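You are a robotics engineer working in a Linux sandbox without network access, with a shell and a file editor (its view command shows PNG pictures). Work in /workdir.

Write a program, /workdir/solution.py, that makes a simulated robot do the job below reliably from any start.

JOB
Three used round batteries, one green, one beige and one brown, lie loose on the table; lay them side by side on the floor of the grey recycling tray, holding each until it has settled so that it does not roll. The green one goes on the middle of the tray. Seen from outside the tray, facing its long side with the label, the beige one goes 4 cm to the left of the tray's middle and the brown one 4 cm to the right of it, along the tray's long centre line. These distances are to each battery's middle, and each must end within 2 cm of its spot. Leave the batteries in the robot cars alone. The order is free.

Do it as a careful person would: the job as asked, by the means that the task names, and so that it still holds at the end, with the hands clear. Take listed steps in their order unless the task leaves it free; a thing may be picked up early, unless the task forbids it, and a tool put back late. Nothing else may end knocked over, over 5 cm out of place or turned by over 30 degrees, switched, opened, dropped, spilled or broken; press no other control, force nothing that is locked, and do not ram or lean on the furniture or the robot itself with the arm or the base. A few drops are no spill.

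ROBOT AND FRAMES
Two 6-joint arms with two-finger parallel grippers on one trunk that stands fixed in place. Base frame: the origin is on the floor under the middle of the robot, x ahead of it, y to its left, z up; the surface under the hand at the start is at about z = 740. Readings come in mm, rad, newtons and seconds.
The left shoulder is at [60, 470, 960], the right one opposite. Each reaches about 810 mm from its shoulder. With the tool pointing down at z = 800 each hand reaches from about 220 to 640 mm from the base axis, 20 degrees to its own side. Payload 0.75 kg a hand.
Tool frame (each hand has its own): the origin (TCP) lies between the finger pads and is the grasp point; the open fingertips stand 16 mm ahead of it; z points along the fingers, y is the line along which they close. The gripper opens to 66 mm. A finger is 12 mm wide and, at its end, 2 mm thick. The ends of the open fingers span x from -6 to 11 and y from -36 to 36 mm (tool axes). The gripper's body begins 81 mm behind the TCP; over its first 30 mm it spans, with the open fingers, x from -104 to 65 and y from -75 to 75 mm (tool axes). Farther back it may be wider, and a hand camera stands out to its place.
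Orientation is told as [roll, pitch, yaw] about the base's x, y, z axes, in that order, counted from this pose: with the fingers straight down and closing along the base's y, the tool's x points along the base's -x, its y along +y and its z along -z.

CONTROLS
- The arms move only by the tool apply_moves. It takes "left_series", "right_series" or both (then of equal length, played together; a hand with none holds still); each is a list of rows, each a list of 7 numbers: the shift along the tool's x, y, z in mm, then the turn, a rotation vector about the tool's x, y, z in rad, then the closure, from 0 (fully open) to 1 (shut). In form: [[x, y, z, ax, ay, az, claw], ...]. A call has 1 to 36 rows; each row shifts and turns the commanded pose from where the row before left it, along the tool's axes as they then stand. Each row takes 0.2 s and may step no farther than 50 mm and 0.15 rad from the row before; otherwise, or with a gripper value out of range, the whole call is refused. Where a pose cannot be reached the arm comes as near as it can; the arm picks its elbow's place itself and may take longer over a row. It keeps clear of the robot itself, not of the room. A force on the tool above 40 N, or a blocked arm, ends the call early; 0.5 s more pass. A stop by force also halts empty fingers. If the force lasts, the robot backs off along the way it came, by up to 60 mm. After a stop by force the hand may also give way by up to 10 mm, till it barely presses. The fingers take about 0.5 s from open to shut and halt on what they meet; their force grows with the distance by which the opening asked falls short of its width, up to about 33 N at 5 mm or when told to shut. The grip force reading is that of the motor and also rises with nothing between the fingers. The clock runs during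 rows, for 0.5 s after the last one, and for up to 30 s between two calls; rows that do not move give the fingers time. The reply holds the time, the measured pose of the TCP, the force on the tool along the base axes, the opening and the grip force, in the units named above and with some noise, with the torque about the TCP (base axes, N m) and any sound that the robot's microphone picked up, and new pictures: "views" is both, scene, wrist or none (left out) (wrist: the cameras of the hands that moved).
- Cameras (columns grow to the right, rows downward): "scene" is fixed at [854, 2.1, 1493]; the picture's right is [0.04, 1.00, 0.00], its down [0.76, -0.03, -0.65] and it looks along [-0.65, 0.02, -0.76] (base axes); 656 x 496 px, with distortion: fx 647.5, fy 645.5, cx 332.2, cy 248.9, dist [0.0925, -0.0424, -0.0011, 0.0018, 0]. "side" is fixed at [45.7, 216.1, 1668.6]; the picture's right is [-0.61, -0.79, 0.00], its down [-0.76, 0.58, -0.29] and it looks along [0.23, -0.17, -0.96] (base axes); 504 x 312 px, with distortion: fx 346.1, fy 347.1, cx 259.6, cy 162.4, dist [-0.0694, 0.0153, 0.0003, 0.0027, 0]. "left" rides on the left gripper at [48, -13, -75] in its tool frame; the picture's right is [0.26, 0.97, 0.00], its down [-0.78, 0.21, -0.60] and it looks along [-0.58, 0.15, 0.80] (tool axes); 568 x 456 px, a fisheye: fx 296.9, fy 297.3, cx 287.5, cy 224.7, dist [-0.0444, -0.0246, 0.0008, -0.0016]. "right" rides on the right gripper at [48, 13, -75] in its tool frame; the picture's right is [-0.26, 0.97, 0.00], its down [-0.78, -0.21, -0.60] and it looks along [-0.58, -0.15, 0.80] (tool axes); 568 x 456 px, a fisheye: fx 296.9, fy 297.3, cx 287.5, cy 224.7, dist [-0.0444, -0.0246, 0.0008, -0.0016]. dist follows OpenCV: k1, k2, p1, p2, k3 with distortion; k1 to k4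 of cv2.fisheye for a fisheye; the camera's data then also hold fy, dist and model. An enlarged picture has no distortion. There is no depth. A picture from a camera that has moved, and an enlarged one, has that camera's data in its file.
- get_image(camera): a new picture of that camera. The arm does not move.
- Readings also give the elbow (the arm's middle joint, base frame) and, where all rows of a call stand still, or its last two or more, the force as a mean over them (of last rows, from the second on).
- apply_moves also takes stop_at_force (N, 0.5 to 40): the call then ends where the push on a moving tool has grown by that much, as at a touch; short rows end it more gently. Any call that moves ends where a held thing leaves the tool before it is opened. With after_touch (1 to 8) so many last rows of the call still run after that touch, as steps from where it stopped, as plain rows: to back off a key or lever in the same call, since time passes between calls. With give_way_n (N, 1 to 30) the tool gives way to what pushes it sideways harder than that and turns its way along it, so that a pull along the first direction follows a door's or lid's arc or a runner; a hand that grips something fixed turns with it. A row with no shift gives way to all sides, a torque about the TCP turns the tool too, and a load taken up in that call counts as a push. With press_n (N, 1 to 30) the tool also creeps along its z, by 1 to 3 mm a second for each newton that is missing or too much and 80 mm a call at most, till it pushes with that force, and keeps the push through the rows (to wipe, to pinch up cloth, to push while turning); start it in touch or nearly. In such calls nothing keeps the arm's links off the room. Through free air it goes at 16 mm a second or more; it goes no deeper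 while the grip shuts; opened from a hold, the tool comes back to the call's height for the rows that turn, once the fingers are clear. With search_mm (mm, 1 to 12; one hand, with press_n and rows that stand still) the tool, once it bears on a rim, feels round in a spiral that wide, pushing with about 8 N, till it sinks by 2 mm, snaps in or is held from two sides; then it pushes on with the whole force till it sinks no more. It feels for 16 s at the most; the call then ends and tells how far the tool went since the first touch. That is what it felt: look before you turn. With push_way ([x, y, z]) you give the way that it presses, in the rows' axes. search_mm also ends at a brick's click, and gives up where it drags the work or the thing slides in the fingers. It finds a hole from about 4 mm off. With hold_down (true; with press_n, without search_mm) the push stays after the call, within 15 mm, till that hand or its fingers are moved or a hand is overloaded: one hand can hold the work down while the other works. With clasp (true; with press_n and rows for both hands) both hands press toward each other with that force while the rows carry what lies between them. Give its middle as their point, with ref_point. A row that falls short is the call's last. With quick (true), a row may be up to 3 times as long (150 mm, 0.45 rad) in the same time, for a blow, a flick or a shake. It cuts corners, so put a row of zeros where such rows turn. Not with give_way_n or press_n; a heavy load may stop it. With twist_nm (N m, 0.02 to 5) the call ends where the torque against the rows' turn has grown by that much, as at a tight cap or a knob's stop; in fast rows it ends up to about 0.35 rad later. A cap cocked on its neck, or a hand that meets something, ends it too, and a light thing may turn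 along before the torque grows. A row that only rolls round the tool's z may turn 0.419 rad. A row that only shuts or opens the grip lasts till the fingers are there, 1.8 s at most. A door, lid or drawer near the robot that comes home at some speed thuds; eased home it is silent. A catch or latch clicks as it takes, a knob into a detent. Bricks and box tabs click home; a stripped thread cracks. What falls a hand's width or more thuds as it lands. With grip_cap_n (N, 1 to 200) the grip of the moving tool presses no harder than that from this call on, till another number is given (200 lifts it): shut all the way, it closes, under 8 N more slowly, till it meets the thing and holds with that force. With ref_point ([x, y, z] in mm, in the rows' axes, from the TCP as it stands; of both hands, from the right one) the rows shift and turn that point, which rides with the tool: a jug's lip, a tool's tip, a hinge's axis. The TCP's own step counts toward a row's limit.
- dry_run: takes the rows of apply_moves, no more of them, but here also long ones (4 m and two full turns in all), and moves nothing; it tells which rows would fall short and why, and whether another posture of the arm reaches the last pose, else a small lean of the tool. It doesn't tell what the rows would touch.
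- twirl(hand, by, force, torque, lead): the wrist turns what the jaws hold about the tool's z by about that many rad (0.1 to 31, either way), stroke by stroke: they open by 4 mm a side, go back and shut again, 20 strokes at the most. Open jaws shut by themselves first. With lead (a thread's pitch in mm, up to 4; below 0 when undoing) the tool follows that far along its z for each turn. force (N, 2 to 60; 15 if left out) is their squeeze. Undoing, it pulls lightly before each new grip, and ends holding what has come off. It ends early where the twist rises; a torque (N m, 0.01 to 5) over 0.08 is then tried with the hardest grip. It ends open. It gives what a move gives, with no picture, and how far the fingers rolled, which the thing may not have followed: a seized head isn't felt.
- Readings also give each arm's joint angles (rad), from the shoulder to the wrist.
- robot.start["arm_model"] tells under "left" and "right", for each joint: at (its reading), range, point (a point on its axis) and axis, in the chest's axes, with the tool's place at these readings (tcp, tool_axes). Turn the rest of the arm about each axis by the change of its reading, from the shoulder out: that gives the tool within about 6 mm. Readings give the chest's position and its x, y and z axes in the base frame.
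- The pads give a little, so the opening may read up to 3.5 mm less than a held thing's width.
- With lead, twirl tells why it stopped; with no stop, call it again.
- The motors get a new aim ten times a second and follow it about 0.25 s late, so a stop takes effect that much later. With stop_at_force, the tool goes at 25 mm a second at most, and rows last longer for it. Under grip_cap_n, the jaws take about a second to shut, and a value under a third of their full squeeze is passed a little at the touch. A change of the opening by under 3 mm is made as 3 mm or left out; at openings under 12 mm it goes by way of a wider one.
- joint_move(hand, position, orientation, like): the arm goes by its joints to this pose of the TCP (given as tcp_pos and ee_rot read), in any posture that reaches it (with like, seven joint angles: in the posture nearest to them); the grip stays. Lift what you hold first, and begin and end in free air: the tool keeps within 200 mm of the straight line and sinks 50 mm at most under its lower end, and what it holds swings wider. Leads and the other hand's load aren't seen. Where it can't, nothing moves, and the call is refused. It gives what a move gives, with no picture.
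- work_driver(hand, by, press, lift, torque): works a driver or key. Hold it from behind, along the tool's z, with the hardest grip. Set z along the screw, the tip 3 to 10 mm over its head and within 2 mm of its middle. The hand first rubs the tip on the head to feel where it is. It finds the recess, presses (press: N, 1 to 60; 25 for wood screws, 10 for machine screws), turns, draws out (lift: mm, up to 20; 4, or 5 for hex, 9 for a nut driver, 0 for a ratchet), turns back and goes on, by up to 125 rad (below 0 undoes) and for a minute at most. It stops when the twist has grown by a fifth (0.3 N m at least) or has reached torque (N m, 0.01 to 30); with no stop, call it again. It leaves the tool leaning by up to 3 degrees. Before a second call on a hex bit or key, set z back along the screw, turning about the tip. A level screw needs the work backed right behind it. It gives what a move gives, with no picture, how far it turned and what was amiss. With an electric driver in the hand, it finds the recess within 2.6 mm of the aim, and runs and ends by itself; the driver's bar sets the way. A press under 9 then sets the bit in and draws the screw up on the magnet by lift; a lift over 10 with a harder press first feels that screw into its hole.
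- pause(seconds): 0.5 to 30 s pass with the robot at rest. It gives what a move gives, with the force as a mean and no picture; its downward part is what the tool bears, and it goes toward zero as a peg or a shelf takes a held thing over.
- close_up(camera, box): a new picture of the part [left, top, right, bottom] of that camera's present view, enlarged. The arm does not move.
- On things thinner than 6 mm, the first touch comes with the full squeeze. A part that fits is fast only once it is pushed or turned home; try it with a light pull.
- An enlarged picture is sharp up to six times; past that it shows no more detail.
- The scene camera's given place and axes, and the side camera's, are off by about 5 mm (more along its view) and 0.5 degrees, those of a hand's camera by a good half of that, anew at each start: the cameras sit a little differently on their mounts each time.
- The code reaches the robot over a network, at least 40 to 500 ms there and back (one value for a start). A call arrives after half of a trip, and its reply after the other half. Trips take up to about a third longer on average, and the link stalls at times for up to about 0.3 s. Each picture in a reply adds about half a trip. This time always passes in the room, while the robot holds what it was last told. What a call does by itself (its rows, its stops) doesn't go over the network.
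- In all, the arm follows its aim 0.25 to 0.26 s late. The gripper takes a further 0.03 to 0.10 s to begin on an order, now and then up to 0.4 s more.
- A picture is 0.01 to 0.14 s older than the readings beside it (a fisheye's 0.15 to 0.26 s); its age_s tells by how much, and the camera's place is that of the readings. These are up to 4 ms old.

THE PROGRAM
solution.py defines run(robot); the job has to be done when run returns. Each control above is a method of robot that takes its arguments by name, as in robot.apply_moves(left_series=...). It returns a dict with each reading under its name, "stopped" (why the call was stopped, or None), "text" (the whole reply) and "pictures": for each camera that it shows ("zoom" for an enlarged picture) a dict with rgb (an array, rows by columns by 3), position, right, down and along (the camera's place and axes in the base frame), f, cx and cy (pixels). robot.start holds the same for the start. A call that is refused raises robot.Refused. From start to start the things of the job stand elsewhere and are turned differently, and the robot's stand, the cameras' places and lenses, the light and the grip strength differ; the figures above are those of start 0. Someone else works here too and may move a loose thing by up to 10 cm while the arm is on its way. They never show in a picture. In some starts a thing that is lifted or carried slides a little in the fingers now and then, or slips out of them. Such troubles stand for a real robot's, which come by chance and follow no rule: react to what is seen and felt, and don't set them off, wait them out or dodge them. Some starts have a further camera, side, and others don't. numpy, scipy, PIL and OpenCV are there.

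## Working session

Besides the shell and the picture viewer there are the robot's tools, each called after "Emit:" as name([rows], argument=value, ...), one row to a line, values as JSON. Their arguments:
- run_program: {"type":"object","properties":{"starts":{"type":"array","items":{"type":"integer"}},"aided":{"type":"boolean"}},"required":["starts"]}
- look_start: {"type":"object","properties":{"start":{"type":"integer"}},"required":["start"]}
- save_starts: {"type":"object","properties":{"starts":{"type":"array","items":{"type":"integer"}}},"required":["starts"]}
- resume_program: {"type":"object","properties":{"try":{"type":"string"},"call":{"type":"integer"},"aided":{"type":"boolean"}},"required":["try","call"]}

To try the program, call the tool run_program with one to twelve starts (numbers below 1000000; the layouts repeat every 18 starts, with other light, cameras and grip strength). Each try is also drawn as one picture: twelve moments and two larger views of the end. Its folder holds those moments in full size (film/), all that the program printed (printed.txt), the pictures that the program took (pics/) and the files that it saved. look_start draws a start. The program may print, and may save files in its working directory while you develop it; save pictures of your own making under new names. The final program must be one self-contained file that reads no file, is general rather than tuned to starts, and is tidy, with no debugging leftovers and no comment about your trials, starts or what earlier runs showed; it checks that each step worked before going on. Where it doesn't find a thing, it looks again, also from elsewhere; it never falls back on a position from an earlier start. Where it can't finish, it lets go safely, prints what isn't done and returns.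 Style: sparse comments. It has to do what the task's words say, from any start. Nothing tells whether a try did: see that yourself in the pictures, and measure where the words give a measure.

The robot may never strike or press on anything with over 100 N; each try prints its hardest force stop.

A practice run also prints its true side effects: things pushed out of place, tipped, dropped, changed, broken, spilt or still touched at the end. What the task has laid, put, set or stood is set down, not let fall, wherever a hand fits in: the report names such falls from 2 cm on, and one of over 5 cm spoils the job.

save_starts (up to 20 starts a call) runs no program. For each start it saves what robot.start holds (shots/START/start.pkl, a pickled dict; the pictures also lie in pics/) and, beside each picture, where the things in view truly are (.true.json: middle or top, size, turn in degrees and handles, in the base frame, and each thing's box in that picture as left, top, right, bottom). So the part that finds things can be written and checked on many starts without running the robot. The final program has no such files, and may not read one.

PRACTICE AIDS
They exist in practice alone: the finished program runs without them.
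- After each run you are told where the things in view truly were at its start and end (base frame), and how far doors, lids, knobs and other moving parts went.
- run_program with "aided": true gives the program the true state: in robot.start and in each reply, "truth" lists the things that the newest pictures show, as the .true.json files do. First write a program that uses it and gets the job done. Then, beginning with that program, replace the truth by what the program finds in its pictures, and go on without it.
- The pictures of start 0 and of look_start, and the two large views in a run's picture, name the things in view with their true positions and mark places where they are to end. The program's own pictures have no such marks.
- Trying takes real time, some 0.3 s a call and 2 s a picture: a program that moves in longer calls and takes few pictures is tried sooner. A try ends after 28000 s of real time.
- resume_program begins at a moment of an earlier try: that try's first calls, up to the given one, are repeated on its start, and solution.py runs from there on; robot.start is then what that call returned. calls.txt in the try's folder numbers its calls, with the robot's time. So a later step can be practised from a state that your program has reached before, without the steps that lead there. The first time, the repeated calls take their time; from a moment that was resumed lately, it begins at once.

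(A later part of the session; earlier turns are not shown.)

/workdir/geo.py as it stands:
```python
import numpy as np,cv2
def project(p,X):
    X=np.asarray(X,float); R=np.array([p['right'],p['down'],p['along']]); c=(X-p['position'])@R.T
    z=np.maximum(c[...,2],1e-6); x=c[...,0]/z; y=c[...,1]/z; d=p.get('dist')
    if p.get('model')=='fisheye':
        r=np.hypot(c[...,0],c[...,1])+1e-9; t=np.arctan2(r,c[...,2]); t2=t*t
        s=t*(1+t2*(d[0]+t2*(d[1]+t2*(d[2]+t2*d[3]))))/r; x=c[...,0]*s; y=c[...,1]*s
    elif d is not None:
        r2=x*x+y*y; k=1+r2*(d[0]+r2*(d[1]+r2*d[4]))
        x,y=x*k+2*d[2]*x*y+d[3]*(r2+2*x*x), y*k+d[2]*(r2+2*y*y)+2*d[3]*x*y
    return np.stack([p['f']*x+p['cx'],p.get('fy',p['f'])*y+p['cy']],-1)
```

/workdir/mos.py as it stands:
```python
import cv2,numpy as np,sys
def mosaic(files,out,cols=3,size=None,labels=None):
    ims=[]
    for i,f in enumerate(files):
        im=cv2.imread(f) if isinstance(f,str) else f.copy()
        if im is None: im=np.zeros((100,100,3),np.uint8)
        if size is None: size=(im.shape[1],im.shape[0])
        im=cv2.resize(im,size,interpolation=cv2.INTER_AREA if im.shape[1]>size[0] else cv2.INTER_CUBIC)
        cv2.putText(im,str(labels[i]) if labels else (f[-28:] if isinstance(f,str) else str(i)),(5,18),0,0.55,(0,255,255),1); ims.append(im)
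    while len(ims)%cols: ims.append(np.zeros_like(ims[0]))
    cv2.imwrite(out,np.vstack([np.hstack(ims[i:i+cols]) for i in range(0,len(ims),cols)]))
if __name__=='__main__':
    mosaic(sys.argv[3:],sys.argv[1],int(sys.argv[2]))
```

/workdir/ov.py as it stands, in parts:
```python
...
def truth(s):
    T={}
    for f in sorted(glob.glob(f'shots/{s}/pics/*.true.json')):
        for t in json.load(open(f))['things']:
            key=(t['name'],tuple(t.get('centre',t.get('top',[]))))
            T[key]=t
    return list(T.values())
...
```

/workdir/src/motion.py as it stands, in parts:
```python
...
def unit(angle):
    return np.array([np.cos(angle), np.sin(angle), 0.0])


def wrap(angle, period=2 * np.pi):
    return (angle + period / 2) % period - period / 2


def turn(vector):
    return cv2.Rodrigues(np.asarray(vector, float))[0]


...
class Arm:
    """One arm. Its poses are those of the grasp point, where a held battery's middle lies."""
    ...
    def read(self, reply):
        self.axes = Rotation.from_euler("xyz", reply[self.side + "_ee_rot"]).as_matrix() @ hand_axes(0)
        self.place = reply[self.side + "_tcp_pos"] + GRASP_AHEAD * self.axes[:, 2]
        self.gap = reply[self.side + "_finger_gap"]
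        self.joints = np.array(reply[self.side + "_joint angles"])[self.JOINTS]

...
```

Emit:
save_starts(starts=[58,59,60,61,62,63,64,65,66,67,68,69,70,71,72,73,74,75,76,77])

```text
shots/58: start.pkl, pics/000_scene.true.json, pics/000_right.true.json, pics/000_left.true.json, pics/000_side.true.json
shots/59: start.pkl, pics/000_scene.true.json, pics/000_right.true.json, pics/000_left.true.json, pics/000_side.true.json
shots/60: start.pkl, pics/000_scene.true.json, pics/000_right.true.json, pics/000_left.true.json, pics/000_side.true.json
shots/61: start.pkl, pics/000_scene.true.json, pics/000_right.true.json, pics/000_left.true.json, pics/000_side.true.json
shots/62: start.pkl, pics/000_scene.true.json, pics/000_right.true.json, pics/000_left.true.json, pics/000_side.true.json
shots/63: start.pkl, pics/000_scene.true.json, pics/000_right.true.json, pics/000_left.true.json, pics/000_side.true.json
shots/64: start.pkl, pics/000_scene.true.json, pics/000_right.true.json, pics/000_left.true.json, pics/000_side.true.json
shots/65: start.pkl, pics/000_scene.true.json, pics/000_right.true.json, pics/000_left.true.json, pics/000_side.true.json
shots/66: start.pkl, pics/000_scene.true.json, pics/000_right.true.json, pics/000_left.true.json, pics/000_side.true.json
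shots/67: start.pkl, pics/000_scene.true.json, pics/000_right.true.json, pics/000_left.true.json, pics/000_side.true.json
shots/68: start.pkl, pics/000_scene.true.json, pics/000_right.true.json, pics/000_left.true.json, pics/000_side.true.json
shots/69: start.pkl, pics/000_scene.true.json, pics/000_right.true.json, pics/000_left.true.json, pics/000_side.true.json
shots/70: start.pkl, pics/000_scene.true.json, pics/000_right.true.json, pics/000_left.true.json, pics/000_side.true.json
shots/71: start.pkl, pics/000_scene.true.json, pics/000_right.true.json, pics/000_left.true.json, pics/000_side.true.json
shots/72: start.pkl, pics/000_scene.true.json, pics/000_right.true.json, pics/000_left.true.json, pics/000_side.true.json
shots/73: start.pkl, pics/000_scene.true.json, pics/000_right.true.json, pics/000_left.true.json, pics/000_side.true.json
shots/74: start.pkl, pics/000_scene.true.json, pics/000_right.true.json, pics/000_left.true.json, pics/000_side.true.json
shots/75: start.pkl, pics/000_scene.true.json, pics/000_right.true.json, pics/000_left.true.json, pics/000_side.true.json
shots/76: start.pkl, pics/000_scene.true.json, pics/000_right.true.json, pics/000_left.true.json, pics/000_side.true.json
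shots/77: start.pkl, pics/000_scene.true.json, pics/000_right.true.json, pics/000_left.true.json, pics/000_side.true.json
```

```bash
cd /workdir; python3 - <<'E'
import pickle,json,numpy as np,cv2
from ov import truth
from mos import mosaic
np.set_printoptions(precision=2,suppress=True,linewidth=200)
for s in(0,18,36,54,72,9,27,45):
    d=pickle.load(open(f'shots/{s}/start.pkl','rb'));print(s,d['pictures']['scene']['position'],d['right_tcp_pos'],[t['centre'] for t in truth(s) if t['name'] in('rechargeable battery','grey recycling tray')])
S={};crops={}
for s in range(78):
    d=pickle.load(open(f'shots/{s}/start.pkl','rb'))
    for c,p in d['pictures'].items():
        im=p['rgb'].astype(float)+1
        for t in json.load(open(f'shots/{s}/pics/000_{c}.true.json'))['things']:
            if 'box' not in t: continue
            n=t['name']
            if n=='alkaline battery': n='beige' if t['centre'][1]>100 else 'brown'
            if n not in('beige','brown','rechargeable battery','empty tape core','battery tester','grey recycling tray'): continue
            l,tp,r,b=t['box']
            if l<8 or tp<8 or r>im.shape[1]-8 or b>im.shape[0]-8: continue
            cr=im[tp-6:b+6,l-6:r+6];ring=np.r_[cr[0],cr[-1],cr[:,0],cr[:,-1]];w=np.median(ring[ring.sum(1)>=np.median(ring.sum(1))],0)
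            if w.mean()<100: continue
            L=np.log(im[tp:b,l:r].reshape(-1,3)/w);f=np.c_[L[:,0]-L[:,1],L[:,2]-L[:,1],np.exp(L[:,1])]
            if 'tray' in n: v=np.median(f[f[:,2]<.85],0)
            else:
                sat=np.hypot(f[:,0],f[:,1]);v=np.median(f[sat>np.percentile(sat,75)],0)
            S.setdefault((n,'wrist' if c in('left','right') else c),[]).append(v)
            crops.setdefault(n,[]).append(cr[...,::-1].clip(0,255).astype(np.uint8))
for k,v in sorted(S.items()):
    v=np.array(v);print(k,len(v),'rg',np.percentile(v[:,0],[3,50,97]),'bg',np.percentile(v[:,1],[3,50,97]),'lum',np.percentile(v[:,2],[3,50,97]))
rng=np.random.default_rng(0);ims=[]
for n in('beige','beige','brown','brown','rechargeable battery','empty tape core'):
    ims+=[crops[n][i] for i in rng.choice(len(crops[n]),14,replace=False)]
mosaic(ims,'/tmp/a.png',14,size=(100,70),labels=[' ']*200)
E
```

```text
0 [ 854.     2.1 1493. ] [321.8, -147.9, 1033.1] [[395.0, -143.0, 747.0], [369.0, 47.0, 751.0]]
18 [ 792.1 -113.8 1529.6] [387.9, -155.4, 953.4] [[395.0, -143.0, 747.0], [369.0, 47.0, 751.0]]
36 [ 760.1 -483.  1320.6] [377.9, -178.5, 947.5] [[395.0, -143.0, 747.0], [369.0, 47.0, 751.0]]
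54 [ 832.2 -150.3 1485.1] [336.1, -110.5, 988.7] [[395.0, -143.0, 747.0], [369.0, 47.0, 751.0]]
72 [ 898.  -169.9 1408.1] [326.1, -138.8, 1010.8] [[395.0, -143.0, 747.0], [369.0, 47.0, 751.0]]
9 [-425.1  296.9 1430.8] [454.6, -714.7, 908.7] [[439.0, -106.0, 747.0], [349.0, 135.0, 751.0]]
27 [-104.6  455.7 1448.9] [342.0, -90.2, 912.1] [[439.0, -106.0, 747.0], [349.0, 135.0, 751.0]]
45 [ 867.1  -13.5 1328.9] [349.4, -57.2, 959.8] [[439.0, -106.0, 747.0], [349.0, 135.0, 751.0]]
('battery tester', 'scene') 19 rg [0.43 0.7  0.75] bg [-0.72 -0.65 -0.26] lum [0.26 0.41 0.55]
('battery tester', 'side') 53 rg [0.25 0.63 0.72] bg [-0.7  -0.5  -0.15] lum [0.17 0.42 0.59]
('battery tester', 'wrist') 89 rg [0.42 0.68 0.75] bg [-0.72 -0.56 -0.27] lum [0.22 0.35 0.53]
('beige', 'scene') 78 rg [0.02 0.03 0.04] bg [-0.19 -0.17 -0.15] lum [0.62 0.84 0.93]
('beige', 'side') 78 rg [0.01 0.02 0.03] bg [-0.17 -0.14 -0.12] lum [0.69 0.87 0.98]
('beige', 'wrist') 86 rg [-0.06  0.02  0.03] bg [-0.18 -0.16  0.08] lum [0.01 0.9  0.95]
('brown', 'scene') 78 rg [0.17 0.23 0.3 ] bg [-0.24 -0.18 -0.12] lum [0.28 0.37 0.43]
('brown', 'side') 77 rg [0.12 0.16 0.22] bg [-0.19 -0.12 -0.07] lum [0.31 0.42 0.53]
('brown', 'wrist') 127 rg [-0.04  0.19  0.28] bg [-0.2  -0.14  0.07] lum [0.01 0.38 0.55]
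('empty tape core', 'scene') 45 rg [0.13 0.17 0.21] bg [-0.44 -0.34 -0.25] lum [0.22 0.34 0.51]
('empty tape core', 'side') 58 rg [0.06 0.12 0.2 ] bg [-0.39 -0.23 -0.09] lum [0.24 0.36 0.59]
('empty tape core', 'wrist') 119 rg [0.12 0.17 0.2 ] bg [-0.41 -0.35 -0.21] lum [0.21 0.29 0.42]
('grey recycling tray', 'scene') 78 rg [-0.04 -0.03 -0.02] bg [0.02 0.03 0.04] lum [0.54 0.6  0.64]
('grey recycling tray', 'side') 78 rg [-0.04 -0.03 -0.02] bg [0.02 0.03 0.04] lum [0.54 0.61 0.64]
('grey recycling tray', 'wrist') 31 rg [-0.04 -0.02  0.  ] bg [0.01 0.03 0.03] lum [0.49 0.59 0.63]
('rechargeable battery', 'scene') 78 rg [-0.8  -0.7  -0.55] bg [-0.56 -0.5  -0.4 ] lum [0.53 0.67 0.81]
('rechargeable battery', 'side') 78 rg [-0.64 -0.51 -0.4 ] bg [-0.49 -0.37 -0.31] lum [0.52 0.72 0.81]
('rechargeable battery', 'wrist') 109 rg [-0.76 -0.57 -0.08] bg [-0.53 -0.42 -0.13] lum [0.01 0.75 0.8 ]
```

View /tmp/a.png

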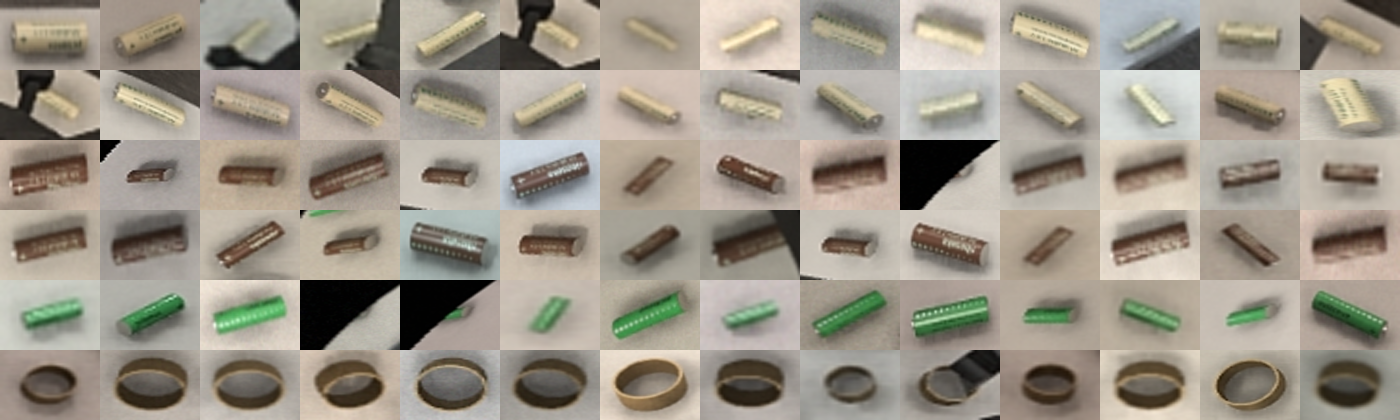

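```bash
cd /workdir; python3 - <<'E'
import pickle,cv2,numpy as np
from geo import project
from mos import mosaic
L=pickle.load(open('runs/003_start0/log.pkl','rb'))
sel=[x for x in L if x[0] in('survey','hover green','shut green','shut beige','hover beige') and x[1]!='scene']
# carve
g=np.mgrid[-40:45:1.5,-2:50:1.5,-70:20:1.5].reshape(3,-1).T; keep=np.ones(len(g),bool)
for tag,cam,p,T,A in sel:
    pl,R,gap=A[cam];tcp=pl-9*R[:,2];im=p['rgb'].astype(float)
    dark=(im.max(2)<95).astype(np.uint8);dark=cv2.dilate(dark,np.ones((15,15)))
    for s in(1,-1):
        u=project(p,tcp+np.c_[g[:,0],s*(g[:,1]+gap/2),g[:,2]]@R.T).round().astype(int)
        ins=(u[:,0]>=0)&(u[:,0]<568)&(u[:,1]>=0)&(u[:,1]<456)
        keep[ins]&=dark[u[ins,1],u[ins,0]]>0
for z in np.arange(17,-70,-9):
    k=g[keep&(abs(g[:,2]-z)<.8)]
    if len(k): print(z,k.min(0)[:2],k.max(0)[:2])
FINGER=np.array([[x,y,z] for z,x0,x1,t in((17,-6,5,3),(-35,-14,16,18)) for x in(x0,x1) for y in(0,t)],float)
KN=np.array([[x,y,z] for z,x0,x1,t in((-35,-14,20,26),(-68,-14,26,34)) for x in(x0,x1) for y in(0,t)],float)
ims=[]
for tag,cam,p,T,A in sel:
    pl,R,gap=A[cam];tcp=pl-9*R[:,2];im=np.clip(p['rgb'][...,::-1]*1.5,0,255).astype(np.uint8).copy()
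    for s in(1,-1):
      for F in(FINGER,KN):
        u=project(p,tcp+np.c_[F[:,0],s*(F[:,1]+gap/2),F[:,2]]@R.T)
        cv2.polylines(im,[cv2.convexHull(u.astype(np.int32))],True,(0,0,255))
    ims.append(im)
mosaic(ims,'/tmp/a.png',3)
E
```

```text
17 [-40.   -0.5] [ 8. 49.]
8 [-40.  -2.] [11. 49.]
-1 [-40.  -2.] [14. 49.]
-10 [-40.  -2.] [17. 49.]
-19 [-40.  -2.] [20. 49.]
-28 [-40.  -2.] [21.5 49. ]
-37 [-40.  -2.] [26. 49.]
-46 [-40.  -2.] [44. 49.]
-55 [-40.  -2.] [44. 49.]
-64 [-40.  -2.] [44. 49.]
```

View /tmp/a.png

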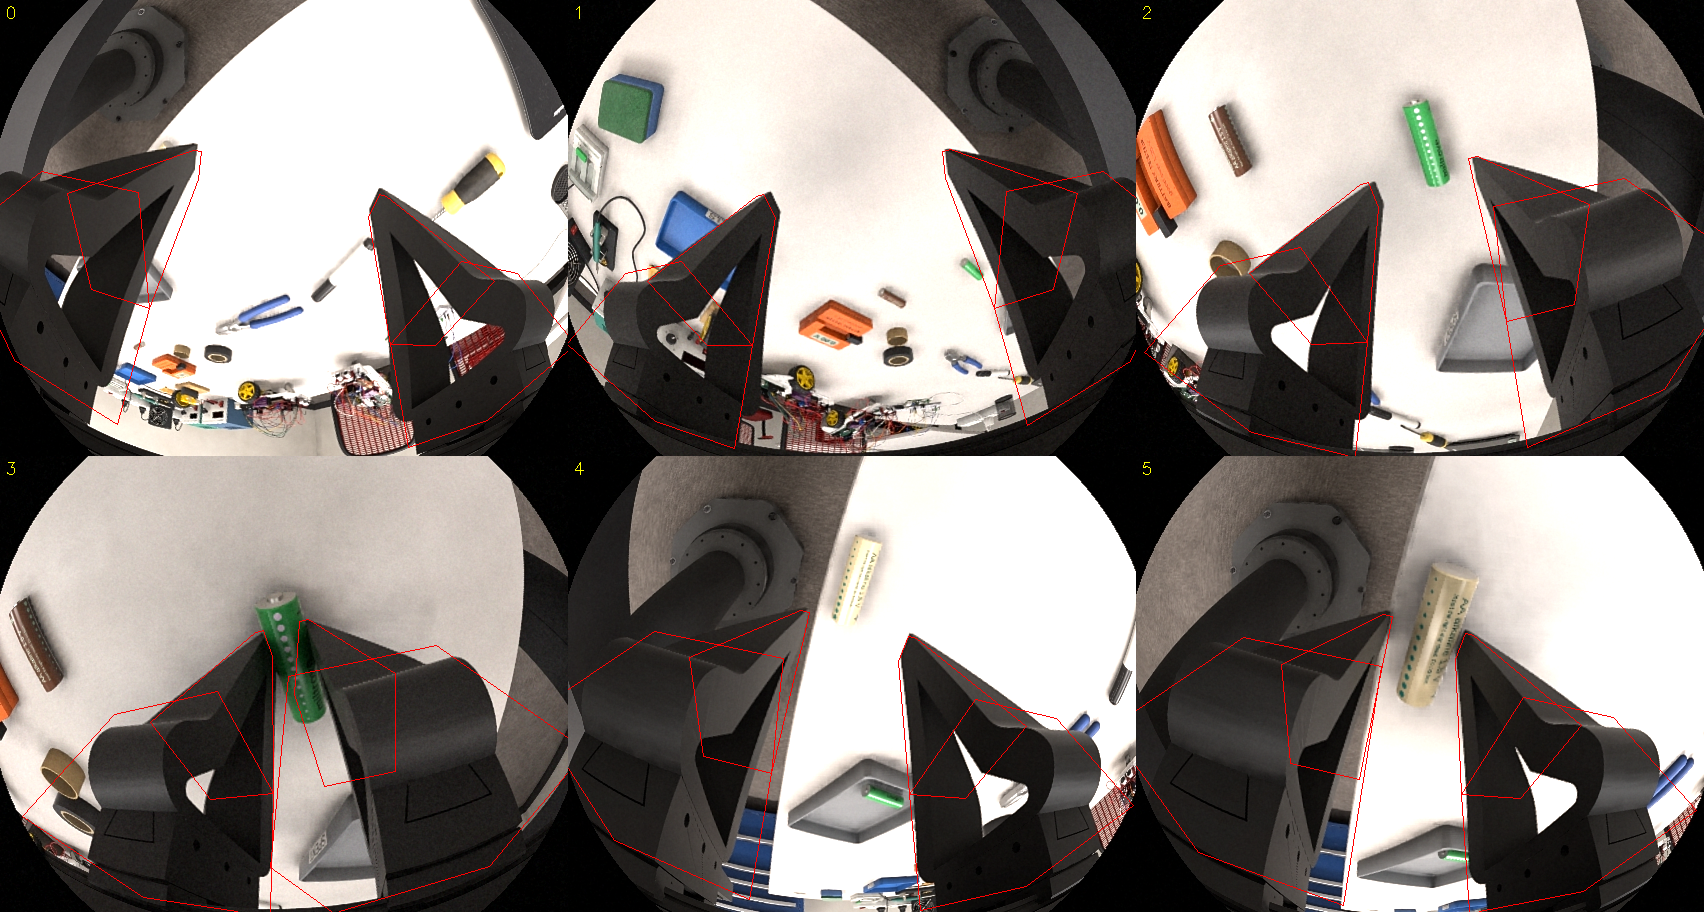

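```bash
cd /workdir; grep -E "^shut" runs/003_start0/printed.txt | cut -c1-110; cat > src/vision.py <<'E'
# ---------------------------------------------------------------- pictures

Cell = namedtuple("Cell", "place heading score")
Tray = namedtuple("Tray", "place heading score lean")

# Hue (degrees), hue tolerance, and least and greatest saturation of each sleeve against the table.
SLEEVES = {"green": (-145, 30, 0.2, 2.0), "brown": (-36, 19, 0.1, 0.62), "beige": (-86, 26, 0.065, 0.34)}
# Cross-sections of a finger: tool z, least and greatest x, thickness.
FINGER = [(17, -6, 6, 3), (-35, -14, 17, 18), (-35, -14, 20, 26), (-68, -14, 26, 34)]


def grid(x_range, y_range, z, pitch):
    x, y = np.meshgrid(np.arange(*x_range, pitch), np.arange(*y_range, pitch), indexing="ij")
    return np.dstack([x, y, np.full_like(x, z)]).astype(float)


def blur(image, sigma):
    return cv2.GaussianBlur(image.astype(np.float32), (0, 0), sigma)


def disc(radius):
    return cv2.getStructuringElement(cv2.MORPH_ELLIPSE, (2 * radius + 1,) * 2)


class View:
    """A picture with its camera; `arm` is given for a hand's camera."""

    def __init__(self, picture, arm=None):
        self.lens, self.arm = picture, arm
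        self.origin = np.array(picture["position"], float)
        self.axes = np.array([picture[key] for key in ("right", "down", "along")], float)
        self.pivot = self.origin if arm is None else arm.place
        self.rgb = blur(picture["rgb"], 0.7)
        self.clear = np.ones(self.rgb.shape[:2], np.float32)
        if arm is not None:
            self.hide_fingers(arm)
        colours, clear = self.sample(grid(*WORK_AREA, TABLE, 6))
        colours = colours[clear] if clear.sum() > 50 else self.rgb.reshape(-1, 3)
        bright = colours[:, 1] >= 0.75 * np.percentile(colours[:, 1], 90)
        self.white = np.maximum(np.median(colours[bright], axis=0), 20)
        unclipped = bright & (colours.max(axis=1) < 250)
        if unclipped.sum() > 30:
            self.white = self.white[1] * np.median((colours[unclipped] + 1) / (colours[unclipped, 1:2] + 1), axis=0)

    def hide_fingers(self, arm):
        hidden = np.zeros(self.clear.shape, np.uint8)
        for side, part in itertools.product((1, -1), (FINGER[:2], FINGER[2:])):
            corners = [[x, side * (arm.gap / 2 + y), z - GRASP_AHEAD]
                       for z, back, front, thick in part for x in (back, front) for y in (0, thick)]
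            pixels = self.project(arm.place + np.array(corners) @ arm.axes.T)[0]
            cv2.fillConvexPoly(hidden, cv2.convexHull(pixels.astype(np.int32)), 1)
        dark = self.rgb.max(axis=2) < 0.45 * np.percentile(self.rgb.max(axis=2), 90)
        hidden = cv2.erode(hidden, disc(14)) | (cv2.dilate(hidden, disc(14)) & dark)
        self.clear = 1 - cv2.dilate(hidden, disc(2)).astype(np.float32)

    def corrected(self, lean, rise):
        view, spin = copy.copy(self), turn(lean)
        view.origin = self.pivot + spin @ (self.origin - self.pivot) + rise * UP
        view.axes = self.axes @ spin.T
        return view

    def project(self, points):
        x, y, z = np.moveaxis((points - self.origin) @ self.axes.T, -1, 0)
        k = np.r_[self.lens["dist"], 0] if self.lens.get("dist") is not None else np.zeros(5)
        radius = np.hypot(x, y) + 1e-9
        angle = np.arctan2(radius, z)
        if self.lens.get("model") == "fisheye":
            scale = angle * np.polyval([k[3], k[2], k[1], k[0], 1], angle ** 2) / radius
            x, y, ahead = x * scale, y * scale, angle < 1.03
        else:
            x, y, ahead = x / np.maximum(z, 1), y / np.maximum(z, 1), angle < 0.85
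            r2 = x * x + y * y
            scale = np.polyval([k[4], k[1], k[0], 1], r2)
            x, y = (x * scale + 2 * k[2] * x * y + k[3] * (r2 + 2 * x * x),
                    y * scale + 2 * k[3] * x * y + k[2] * (r2 + 2 * y * y))
        pixels = [self.lens["f"] * x + self.lens["cx"], self.lens.get("fy", self.lens["f"]) * y + self.lens["cy"]]
        return np.clip(np.stack(pixels, -1), -5000, 5000).astype(np.float32), ahead

    def sample(self, points):
        """Colours at a 2-D array of points, and which of them the camera can see."""
        pixels, ahead = self.project(points)
        clear = cv2.remap(self.clear, pixels, None, cv2.INTER_LINEAR) > 0.99
        return cv2.remap(self.rgb, pixels, None, cv2.INTER_LINEAR, borderMode=cv2.BORDER_REPLICATE), clear & ahead

    def tones(self, points, sigma=1.0):
        """Brightness and colour (red and blue against green) relative to the table's."""
        colours, clear = self.sample(points)
        colours = blur(colours, sigma) / self.white
        logs = np.log(colours + 0.03)
        return colours[..., 1], logs[..., 0] - logs[..., 1], logs[..., 2] - logs[..., 1], clear

    def grain(self, place):
        """Millimetres to a pixel at this place."""
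        return norm(place - self.origin) / self.lens["f"]

    def cells(self, height=TABLE + CELL_RADIUS):
        """The best match for a loose battery of each colour."""
        points = grid(*WORK_AREA, height, 1)
        light, red, blue, clear = self.tones(points, 1.2)
        saturation, hue = np.hypot(red, blue), np.degrees(np.arctan2(blue, red))
        plain = (saturation < 0.1) & (light > 0.3)
        found = {}
        for name, (own_hue, spread, least, most) in SLEEVES.items():
            lit = light > 0.45 if name == "beige" else light > 0.09
            mask = (abs(wrap(hue - own_hue, 360)) < spread) & (saturation > least) & lit & clear
            mask = cv2.morphologyEx(mask.astype(np.uint8), cv2.MORPH_CLOSE, disc(3))
            count, labels, boxes, _ = cv2.connectedComponentsWithStats(cv2.morphologyEx(mask, cv2.MORPH_OPEN, disc(2)))
            for label in range(1, count):
                left, top, wide, high, area = boxes[label]
                if not 200 < area < 2200:
                    continue
                box = np.s_[max(top - 15, 0):top + high + 15, max(left - 15, 0):left + wide + 15]
                blob = (labels[box] == label).astype(np.uint8)
                if np.median(saturation[box][blob > 0]) > most:
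                    continue
                ring = (cv2.dilate(blob, disc(12)) > cv2.dilate(blob, disc(5))) & clear[box]
                edge = cv2.dilate(blob, disc(3)) > blob
                cell = self.measure_cell(points[box][blob > 0])
                alone = np.clip((plain[box][ring].sum() / max(ring.sum(), 1) - 0.2) / 0.6, 0, 1)
                score = cell.score * alone * clear[box][edge].mean() ** 2
                if score > max(0.15, found[name].score if name in found else 0):
                    found[name] = cell._replace(score=score)
        return found

    def measure_cell(self, points):
        place = points.mean(axis=0)
        spread, ways = np.linalg.eigh(np.cov(points[:, :2].T))
        width, length = np.sqrt(12 * spread)
        heading = np.arctan2(ways[1, 1], ways[0, 1])
        sight = self.origin - place
        slant = np.hypot(1, sight @ unit(heading + np.pi / 2) / sight[2])
        slack = 1 + 0.2 * self.grain(place) + 0.004 * norm(sight[:2]) * (self.arm is not None)
        misfit = np.array([(length - CELL_LENGTH) / 7, (width / slant - 2 * CELL_RADIUS) / 3.5]) / slack
        filled = min(len(points) / (0.92 * width * length), 1)
        return Cell(place, heading, np.exp(-0.5 * misfit @ misfit) * filled ** 3)

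    def tray(self, guess=None):
        """The grey tray, fitted to its outline; its heading is known only up to half a turn."""
        tray = self.fit_tray(guess) if guess is not None else None
        if tray is None or tray.score < 0.7:
            fits = [fit for fit in [tray, *map(self.fit_tray, self.tray_guesses())] if fit is not None]
            tray = max(fits, key=lambda fit: fit.score, default=None)
        return tray if tray is not None and tray.score > 0.4 else None

    def tray_guesses(self):
        pitch = 3
        points = grid(*WORK_AREA, TABLE + TRAY_HEIGHT / 2, pitch)
        light, red, blue, clear = self.tones(points, 0.6)
        neutral = np.hypot(red + 0.02, blue - 0.02) < 0.08
        grey = np.where(clear, 1.0 * (neutral & (light > 0.25) & (light < 0.76)) - 1.0 * (light > 0.85), 0.2)
        table = np.where(clear, 1.0 * (neutral & (light > 0.76)), 0.2)
        offsets = grid((-120, 121), (-120, 121), 0, pitch)
        best, headings = np.zeros(light.shape, np.float32), np.zeros(light.shape)
        for heading in np.radians(np.arange(0, 180, 6)):
            outside = np.maximum(abs(offsets @ unit(heading)) - TRAY_LENGTH / 2,
                                 abs(offsets @ unit(heading + np.pi / 2)) - TRAY_WIDTH / 2)
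            inner, ring = outside < 0, (outside > 4) & (outside < 22)
            match = (np.maximum(cv2.filter2D(grey, -1, inner / inner.sum()), 0)
                     * (0.15 + cv2.filter2D(table, -1, ring / ring.sum())))
            headings[match > best] = heading
            best = np.maximum(best, match)
        for _ in range(2):
            at = np.unravel_index(best.argmax(), best.shape)
            if best[at] > 0.15:
                yield Tray(points[at] * [1, 1, 0] + TABLE * UP, headings[at], 0, np.zeros(3))
            best[norm(points - points[at], axis=2) < 60] = 0

    def outline(self, place, heading):
        """Points on the tray's straight outer edges as this camera sees them, with their outward ways."""
        spots, ways, reaches = [], [], []
        for side, (half, reach) in enumerate([(TRAY_WIDTH / 2, TRAY_LENGTH / 2), (TRAY_LENGTH / 2, TRAY_WIDTH / 2)] * 2):
            out, along = unit(heading + side * np.pi / 2), unit(heading + (side + 1) * np.pi / 2)
            faces_camera = (self.origin - place) @ out > reach
            for offset in np.arange(12 - half, half - 11, 3):
                spots.append(place + reach * out + offset * along + (0 if faces_camera else TRAY_HEIGHT) * UP)
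                ways.append(side * np.pi / 2)
                reaches.append(reach)
        return np.array(spots), np.array(ways), np.array(reaches)

    def fit_tray(self, guess):
        """Fit place and heading together with the camera's lean and height."""
        doubt = np.array([0.01, 0.01, 6.0] if self.arm is None else [0.06, 0.06, 6.0])
        fit = np.r_[guess.place[:2], guess.heading, 0, 0, 0]
        for span in (20, 12, 7, 5):
            view = self.corrected([*fit[3:5], 0], fit[5])
            spots, ways, reaches = view.outline(np.r_[fit[:2], TABLE], fit[2])
            across = np.arange(-span - 4, span + 4.1, 0.5)
            lines = spots[:, None] + across[:, None] * np.array([unit(fit[2] + way) for way in ways])[:, None]
            colours, clear = view.sample(lines)
            light = gaussian_filter1d(colours[..., 1] / self.white[1], 1.2, axis=1)
            steps = (light[:, 12:-4] - light[:, 4:-12]) * (clear[:, 16:] & clear[:, :-16] & clear[:, 8:-8])
            steps *= (light[:, 16:] > 0.6) & (light[:, :-16] > 0.2)
            at = (steps + 2 * np.gradient(light, axis=1)[:, 8:-8] * (steps > 0)).argmax(axis=1)
            index = np.arange(len(spots))
            seen = steps[index, at] > 0.1
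            if seen.sum() < 25:
                return None
            rays = (lines[index, at + 8] - view.origin)[seen] @ view.axes.T
            weight = 1 / (1 + self.grain(guess.place))

            def misses(fit):
                moved = self.corrected([*fit[3:5], 0], fit[5])
                sights = rays @ moved.axes
                hits = moved.origin + sights * ((spots[seen, 2] - moved.origin[2]) / sights[:, 2])[:, None]
                angles = fit[2] + ways[seen]
                outward = (hits[:, 0] - fit[0]) * np.cos(angles) + (hits[:, 1] - fit[1]) * np.sin(angles)
                return np.r_[(outward - reaches[seen]) * weight, 0.7 * fit[3:] / doubt]

            result = least_squares(misses, fit, loss="cauchy", f_scale=span / 6, x_scale=[1, 1, 0.01, 0.01, 0.01, 1])
            fit = result.x
        good = ways[seen][abs(result.fun[:-3]) < 1.2]
        sides = sorted((good == way).sum() for way in np.unique(ways))
        place = np.r_[fit[:2], TABLE]
        floor = place + grid((-40, 41), (-40, 41), TRAY_FLOOR, 4)
        light, red, blue, clear = self.corrected([*fit[3:5], 0], fit[5]).tones(floor)
        grey = ((np.hypot(red + 0.02, blue - 0.02) < 0.09) & (light > 0.22) & (light < 0.85))[clear]
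        score = (np.sqrt(len(good) / len(spots)) * min(sides[1] / 6, 1) * min(grey.sum() / max(0.5 * len(grey), 1), 1)
                 * np.exp(-0.5 * np.maximum(abs(fit[3:] / doubt) - 2.5, 0).sum()))
        return Tray(place, fit[2], score, np.r_[fit[3:5], fit[5]])

    def wall(self, tray, side):
        view = self.corrected([*tray.lean[:2], 0], tray.lean[2])
        out = unit(tray.heading + side * np.pi / 2)
        middle = tray.place + out * TRAY_WIDTH / 2
        up, along = np.mgrid[28:-6:-0.5, -70:70:0.5]
        points = middle + along[..., None] * unit(tray.heading) * -side + up[..., None] * UP
        sight = view.origin - middle - 11 * UP
        return view.sample(points), sight @ out / norm(sight) * TRAY_HEIGHT / self.grain(middle)
E
cat > src/head.py <<'E'
"""Lay the green, beige and brown batteries side by side in the grey recycling tray."""
import copy
import itertools
from collections import namedtuple

import cv2
import numpy as np
from numpy.linalg import norm
from scipy.ndimage import gaussian_filter1d
from scipy.optimize import least_squares
from scipy.spatial.transform import Rotation

UP = np.array([0.0, 0.0, 1.0])
TABLE = 740.0
WORK_AREA = (120, 700), (-560, 620)
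TRAY_LENGTH, TRAY_WIDTH, TRAY_HEIGHT, TRAY_FLOOR = 150.0, 110.0, 22.0, 4.0
CELL_LENGTH, CELL_RADIUS = 50.0, 7.0
SPOTS = {"green": 0.0, "brown": 40.0, "beige": -40.0}
GRASP_AHEAD = 9.0
FULL_OPENING = 66.0
REACH = 584.0


E
cat > tv.py <<'E'
import pickle,sys,time,types
exec(open('src/head.py').read()+open('src/motion.py').read()+open('src/vision.py').read())
from ov import truth
np.set_printoptions(precision=1,suppress=True,linewidth=200)
def named(T):
    B={('green' if t['name'][0]=='r' else 'beige' if t['centre'][1]>100 else 'brown'):t for t in T if t['name'] in('alkaline battery','rechargeable battery')}
    return B,[t for t in T if t['name']=='grey recycling tray'][0]
def views(s):
    d=pickle.load(open(f'shots/{s}/start.pkl','rb'));rb=types.SimpleNamespace(start=d)
    return {c:View(p,Arm(rb,c) if c in('left','right') else None) for c,p in d['pictures'].items()}
def one(s):
    B,tr=named(truth(s));out=[]
    for c,v in views(s).items():
        f=v.cells();t=v.tray()
        for n in B:
            vis=v.sample(np.array([[B[n]['centre']]]))[1].all()
            if n in f: out.append((s,c,n,norm((f[n].place-B[n]['centre'])[:2]),np.degrees(wrap(f[n].heading-np.pi/2,np.pi)),f[n].score,f[n].place))
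            elif vis: out.append((s,c,n,np.nan,np.nan,0,None))
        if t: out.append((s,c,'tray',norm((t.place-tr['centre'])[:2]),np.degrees(wrap(t.heading-np.radians(tr['yaw']),np.pi)),t.score,t.place))
        else: out.append((s,c,'tray',np.nan,np.nan,0,None))
    return out
if __name__=='__main__':
    from multiprocessing import Pool
    cv2.setNumThreads(1)
    t0=time.time();R=sum(Pool(2).map(one,range(int(sys.argv[1]),int(sys.argv[2]))),[]);print(time.time()-t0)
    for cams in(['scene'],['side'],['left','right']):
        for n in('green','brown','beige','tray'):
            r=[x for x in R if x[1] in cams and x[2]==n];e=np.array([x[3:6] for x in r]);ok=~np.isnan(e[:,0]);lim=30 if len(cams)==1 else 110
            print(cams,n,ok.sum(),'/',len(r),'err',np.percentile(e[ok,0],[50,90,100]),'yaw',np.percentile(abs(e[ok,1]),[50,90,100]),'score',100*np.percentile(e[ok,2],[0,10,50]),'miss',[x[0] for x in r if np.isnan(x[3])] if cams==['scene'] else '')
            for x in r:
                if x[3]>lim or abs(x[4])>(15 if len(cams)==1 else 25): print('    BAD',x[:3],np.array(x[3:5]),round(x[5],2),x[6])
E
export OMP_NUM_THREADS=1 OPENBLAS_NUM_THREADS=1; python3 tv.py 0 78
```

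```text
shut       right at [ 394.4 -143.7  747.5] err [0.1 0.1 0.1] rot [-0.   0.1  0.1] gap 12.9 lag [  0.6 -28.   -
shut       right at [ 446.8 -118.1  747.4] err [0.  0.1 0. ] rot [0. 0. 0.] gap 0.0 lag [  1.3 -24.8 -10.8  -9
shut       left at [383.5  50.  753.6] err [0.3 0.  0. ] rot [ 0.1 -0.2  0.1] gap 12.8 lag [ -1.2 -20.5  -3.7 
shut       left at [300.9 273.  746.7] err [-1.4 -0.6  0.3] rot [ 0.   0.2 -1. ] gap 26.2 lag [ -0.3 -27.5  -6
64.26691746711731
['scene'] green 78 / 78 err [ 7.8 13.1 17.7] yaw [1.4 3.2 5.7] score [86.9 92.  94.4] miss []
['scene'] brown 78 / 78 err [ 7.1 12.6 19.3] yaw [ 2.4  6.7 13.1] score [33.6 56.6 89.9] miss []
['scene'] beige 78 / 78 err [ 7.6 12.9 20.5] yaw [2.3 4.8 7.8] score [63.5 84.8 93.2] miss []
['scene'] tray 25 / 78 err [22.2 55.6 85.9] yaw [ 0.4  1.1 19. ] score [43.6 47.6 74.3] miss [0, 1, 2, 3, 6, 7, 8, 9, 10, 11, 12, 13, 14, 17, 19, 21, 22, 23, 24, 25, 26, 27, 28, 29, 30, 32, 34, 35, 37, 39, 41, 43, 45, 46, 49, 51, 52, 53, 54, 55, 56, 57, 60, 62, 63, 64, 65, 67, 70, 72, 75, 76, 77]
    BAD (4, 'scene', 'tray') [32.1 -0.2] 0.94 [360.8 128.6 740. ]
    BAD (5, 'scene', 'tray') [51.5 -0.8] 0.5 [398.5  29.1 740. ]
    BAD (18, 'scene', 'tray') [35.   0.7] 0.77 [334.   49.2 740. ]
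    BAD (31, 'scene', 'tray') [70.  -1.1] 0.45 [326.  110.6 740. ]
    BAD (33, 'scene', 'tray') [58.3 -0.2] 0.56 [331.  192.6 740. ]
    BAD (44, 'scene', 'tray') [ 85.9 -19. ] 0.55 [424.1 189.8 740. ]
    BAD (73, 'scene', 'tray') [33.8 -0.5] 0.47 [359.8   7.  740. ]
['side'] green 75 / 78 err [ 4.5  7.2 16.5] yaw [0.5 1.  3.7] score [62.5 84.  89. ] miss 
['side'] brown 78 / 78 err [  4.8   8.4 375.3] yaw [2.  3.9 6.2] score [19.3 48.7 73. ] miss 
    BAD (45, 'side', 'brown') [375.3   6.2] 0.19 [ 694.6 -326.1  747. ]
['side'] beige 78 / 78 err [ 3.9  7.1 15.6] yaw [0.6 1.8 3.8] score [18.1 79.  88.9] miss 
['side'] tray 54 / 78 err [  9.2  20.  235.1] yaw [ 0.2  0.7 89.4] score [42.5 55.8 80.4] miss 
    BAD (0, 'side', 'tray') [33.7  0.1] 0.7 [401.8  39.4 740. ]
    BAD (25, 'side', 'tray') [35.5 -0.2] 0.68 [370.5  93.9 740. ]
    BAD (44, 'side', 'tray') [57.2 -0. ] 0.48 [343.1 225.2 740. ]
    BAD (45, 'side', 'tray') [235.1 -64.9] 0.63 [372.6 -98.9 740. ]
    BAD (77, 'side', 'tray') [ 25.7 -89.4] 0.69 [366.3  37.1 740. ]
['left', 'right'] green 99 / 106 err [ 17.4  40.4 418.3] yaw [ 3.   6.2 86.6] score [25.7 59.8 97. ] miss 
    BAD (12, 'right', 'green') [418.3 -86.6] 0.4 [ 369.1 -549.3  747. ]
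    BAD (25, 'right', 'green') [359.5 -82. ] 0.39 [ 383.1 -551.5  747. ]
    BAD (43, 'right', 'green') [358.5 -81.7] 0.45 [ 385.4 -549.9  747. ]
    BAD (61, 'right', 'green') [358.2 -81.7] 0.42 [ 378.5 -551.3  747. ]
['left', 'right'] brown 106 / 115 err [ 16.9  42.2 512.1] yaw [ 3.5  9.7 52.1] score [15.5 43.5 87.9] miss 
    BAD (2, 'left', 'brown') [189.1  52.1] 0.3 [ 524.1 -272.4  747. ]
    BAD (39, 'left', 'brown') [512.1  20.3] 0.15 [215.1 180.4 747. ]
    BAD (46, 'left', 'brown') [213.6  51.7] 0.22 [ 439.8 -169.8  747. ]
['left', 'right'] beige 105 / 105 err [ 19.6 548.8 822.5] yaw [ 3.1 35.3 88.3] score [15.8 19.5 94.1] miss 
    BAD (7, 'right', 'beige') [593.8  87.1] 0.39 [ 628.7 -277.5  747. ]
    BAD (8, 'left', 'beige') [362.7 -58.6] 0.19 [489.8 -25.  747. ]
    BAD (12, 'right', 'beige') [327.9   6.7] 0.17 [ 461.1 -132.1  747. ]
    BAD (13, 'right', 'beige') [406.6  -0.9] 0.19 [546.3 -83.5 747. ]
    BAD (13, 'left', 'beige') [395.3 -40.5] 0.36 [553.6 601.9 747. ]
    BAD (16, 'right', 'beige') [815.3 -83.2] 0.16 [ 672.5 -274.9  747. ]
    BAD (17, 'right', 'beige') [563.6 -39.7] 0.26 [ 466.7 -239.3  747. ]
    BAD (20, 'right', 'beige') [615.1   3.7] 0.31 [ 689.3 -336.7  747. ]
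    BAD (23, 'right', 'beige') [547.1  -7.4] 0.21 [ 493.5 -159.5  747. ]
    BAD (25, 'right', 'beige') [397.4  16.8] 0.24 [ 456.1 -134.1  747. ]
    BAD (26, 'right', 'beige') [703.8  66.6] 0.18 [ 680.5 -310.7  747. ]
    BAD (28, 'right', 'beige') [434.  -15.1] 0.18 [399.6 -89.4 747. ]
    BAD (30, 'right', 'beige') [550.1  83.9] 0.23 [ 645.8 -305.5  747. ]
    BAD (35, 'right', 'beige') [763.2  82.4] 0.16 [ 651.5 -371.1  747. ]
    BAD (37, 'right', 'beige') [533.  -17.8] 0.23 [ 493.1 -164.3  747. ]
    BAD (39, 'right', 'beige') [537.7  13.7] 0.27 [680.7 -87.3 747. ]
    BAD (41, 'right', 'beige') [543.3   6.5] 0.17 [ 479.9 -160.   747. ]
    BAD (52, 'right', 'beige') [822.5 -86.9] 0.19 [ 678.1 -280.1  747. ]
    BAD (54, 'right', 'beige') [457.6  20.3] 0.16 [638.4 -35.1 747. ]
    BAD (59, 'right', 'beige') [547.3  -1.6] 0.21 [ 476.5 -165.3  747. ]
    BAD (61, 'right', 'beige') [615.   88.3] 0.25 [ 637.7 -296.7  747. ]
    BAD (62, 'left', 'beige') [371.4  39. ] 0.19 [515.6 -11.  747. ]
    BAD (64, 'right', 'beige') [432.3 -29.9] 0.31 [395.9 -88.4 747. ]
    BAD (67, 'right', 'beige') [404.2  -3. ] 0.24 [544.7 -81.7 747. ]
    BAD (69, 'right', 'beige') [495.3 -18.7] 0.22 [472.8 -95.5 747. ]
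    BAD (70, 'right', 'beige') [549.8   2.2] 0.2 [509.6 -59.2 747. ]
    BAD (72, 'right', 'beige') [459.1 -10. ] 0.2 [580.6 -90.1 747. ]
    BAD (74, 'right', 'beige') [617.8  16.9] 0.37 [ 686.2 -342.   747. ]
    BAD (77, 'right', 'beige') [545.4 -17.8] 0.24 [ 491.8 -158.2  747. ]
['left', 'right'] tray 104 / 156 err [ 24.2  82.5 123.8] yaw [ 2.7 85.6 89.8] score [40.9 49.9 74.8] miss 
    BAD (1, 'left', 'tray') [ 70.4 -85.4] 0.62 [391.  -17.5 740. ]
    BAD (4, 'right', 'tray') [87.1 83. ] 0.77 [416.9 191.8 740. ]
    BAD (7, 'right', 'tray') [77. 85.] 0.69 [379.  134.6 740. ]
    BAD (15, 'left', 'tray') [ 73.  -84.8] 0.65 [352.5  81.1 740. ]
    BAD (16, 'left', 'tray') [ 80.2 -85.9] 0.6 [436.8  43.3 740. ]
    BAD (22, 'right', 'tray') [109.8  86.3] 0.62 [375.4 219.2 740. ]
    BAD (23, 'left', 'tray') [ 67.8 -86.9] 0.54 [359.8 -47.8 740. ]
    BAD (24, 'right', 'tray') [ 89.  -84.6] 0.5 [314.1 205.5 740. ]
    BAD (25, 'right', 'tray') [92.5 85.7] 0.71 [393.2 146.8 740. ]
    BAD (26, 'right', 'tray') [70.1 85.9] 0.81 [352.7 237.2 740. ]
    BAD (33, 'left', 'tray') [ 83.6 -84.5] 0.59 [353.4  68.9 740. ]
    BAD (43, 'right', 'tray') [86.9 85.4] 0.79 [394.  140.6 740. ]
    BAD (43, 'left', 'tray') [ 70.6 -86.1] 0.51 [376.1 -10.6 740. ]
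    BAD (44, 'right', 'tray') [51.6 87.3] 0.47 [348.  219.1 740. ]
    BAD (48, 'right', 'tray') [123.8  81.6] 0.79 [369.6 187.8 740. ]
    BAD (51, 'left', 'tray') [ 75.3 -85.4] 0.76 [356.4  81.3 740. ]
    BAD (52, 'left', 'tray') [ 73.  -85.3] 0.67 [433.7  50.1 740. ]
    BAD (55, 'left', 'tray') [ 87.9 -86.1] 0.47 [386.5 -40.6 740. ]
    BAD (57, 'left', 'tray') [ 65.5 -88.1] 0.76 [387.1 -79.2 740. ]
    BAD (61, 'right', 'tray') [87.7 84.2] 0.74 [399.9 139.  740. ]
    BAD (66, 'right', 'tray') [123.   82.1] 0.78 [370.  186.8 740. ]
    BAD (69, 'left', 'tray') [ 69.9 -85. ] 0.56 [351.6  84.4 740. ]
    BAD (70, 'left', 'tray') [ 56.8 -89.8] 0.72 [397.8  51.  740. ]
    BAD (76, 'right', 'tray') [67.2 83.4] 0.75 [418.2 169.6 740. ]
    BAD (77, 'left', 'tray') [ 88.9 -86.7] 0.52 [356.8 -69.5 740. ]
```

```bash
cd /workdir; python3 - <<'E'
s=open('src/vision.py').read()
s=s.replace("doubt = np.array([0.01, 0.01, 6.0] if self.arm is None else [0.06, 0.06, 6.0])","doubt = np.array([0.001, 0.001, 5.0] if self.arm is None else [0.06, 0.06, 5.0])")
s=s.replace("""                return np.r_[(outward - reaches[seen]) * weight, 0.7 * fit[3:] / doubt]

            result = least_squares(misses, fit, loss="cauchy", f_scale=span / 6, x_scale=[1, 1, 0.01, 0.01, 0.01, 1])""",
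"""                miss = (outward - reaches[seen]) * weight * 6 / span
                return np.r_[np.sign(miss) * np.sqrt(np.log1p(miss ** 2)) * span / 6, 2 * fit[3:] / doubt]

            result = least_squares(misses, fit, x_scale=[1, 1, 0.01, 0.01, 0.01, 1], max_nfev=30)""")
s=s.replace("abs(result.fun[:-3]) < 1.2]","abs(result.fun[:-3]) < 0.85]")
open('src/vision.py','w').write(s)
E
cat > dv.py <<'E'
from tv import *
from mos import mosaic
def draw(v,t,crop=True):
    im=np.ascontiguousarray(v.lens['rgb'][...,::-1]);im=cv2.resize(im,None,fx=2,fy=2,interpolation=cv2.INTER_CUBIC)
    if t is None: return cv2.resize(im,(500,400))
    w=v.corrected([*t.lean[:2],0],t.lean[2]);u=w.project(w.outline(t.place,t.heading)[0])[0]*2+.5
    for a in u: cv2.circle(im,(int(round(a[0])),int(round(a[1]))),1,(0,0,255),-1)
    if crop:
        l,tp=np.maximum(u.min(0)-50,0).astype(int);r,b=(u.max(0)+50).astype(int);im=im[tp:b,l:r]
    return cv2.resize(im,(500,400))
if __name__=='__main__':
    ims=[];lab=[]
    for a in sys.argv[1:]:
        s,c=a.split(':');v=views(int(s))[c];g=list(v.tray_guesses());f=[v.fit_tray(x) for x in g];B,tr=named(truth(int(s)))
        print(a,tr['centre'],tr['yaw'],[(x.place[:2],round(np.degrees(x.heading))) for x in g],[x and (x.place[:2],round(np.degrees(x.heading)),round(x.score,2),np.degrees(x.lean[:2]),round(x.lean[2])) for x in f])
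        f=[x for x in f if x];ims.append(draw(v,max(f,key=lambda x:x.score) if f else None));lab.append(a)
    mosaic(ims,'/tmp/a.png',4,labels=lab)
E
export OMP_NUM_THREADS=1 OPENBLAS_NUM_THREADS=1; python3 dv.py 0:scene 2:scene 9:scene 11:scene 77:side 4:right 26:right 1:left
```

```text
0:scene [369.0, 47.0, 751.0] 64.0 [(array([381.,  46.]), 72), (array([240., 394.]), 90)] [(array([378.1,  48.2]), 65, np.float64(0.83), array([-0., -0.]), -7), None]
2:scene [290.0, 31.0, 751.0] -105.0 [(array([294.,  52.]), 78), (array([261.,   1.]), 168)] [(array([287.2,  39.9]), 74, np.float64(0.81), array([ 0., -0.]), -1), (array([262.4,  23.5]), 165, np.float64(0.1), array([-0.,  0.]), 0)]
9:scene [349.0, 135.0, 751.0] 104.0 [(array([342., 145.]), 96), (array([192., -71.]), 90)] [(array([323.3, 146.3]), 104, np.float64(0.81), array([0., 0.]), -7), None]
11:scene [419.0, 99.0, 751.0] 133.0 [(array([432.,  82.]), 42), (array([390., 127.]), 42)] [(array([441.5,  94.6]), 44, np.float64(0.0), array([0., 0.]), 0), (array([415.3, 122.7]), 43, np.float64(0.0), array([0., 0.]), 0)]
77:side [348.0, 19.0, 751.0] -9.0 [(array([372.,  28.]), 90), (array([369.,  88.]), 96)] [(array([366.7,  35.8]), 81, np.float64(0.45), array([0., 0.]), 0), None]
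4:right [387.0, 110.0, 751.0] -176.0 [(array([417., 118.]), 90), (array([357., 106.]), 0)] [(array([422.4, 190.7]), 87, np.float64(0.79), array([8.6, 2.2]), 2), None]
26:right [341.0, 168.0, 751.0] 5.0 [(array([360., 175.]), 90), (array([303., 154.]), 12)] [(array([358.7, 235.5]), 91, np.float64(0.79), array([8. , 2.7]), 2), None]
1:left [349.0, 39.0, 751.0] -172.0 [(array([375.,  55.]), 90), (array([315.,  49.]), 90)] [(array([392.2, -16.2]), 102, np.float64(0.66), array([-10.1,  -0.8]), 3), None]
```

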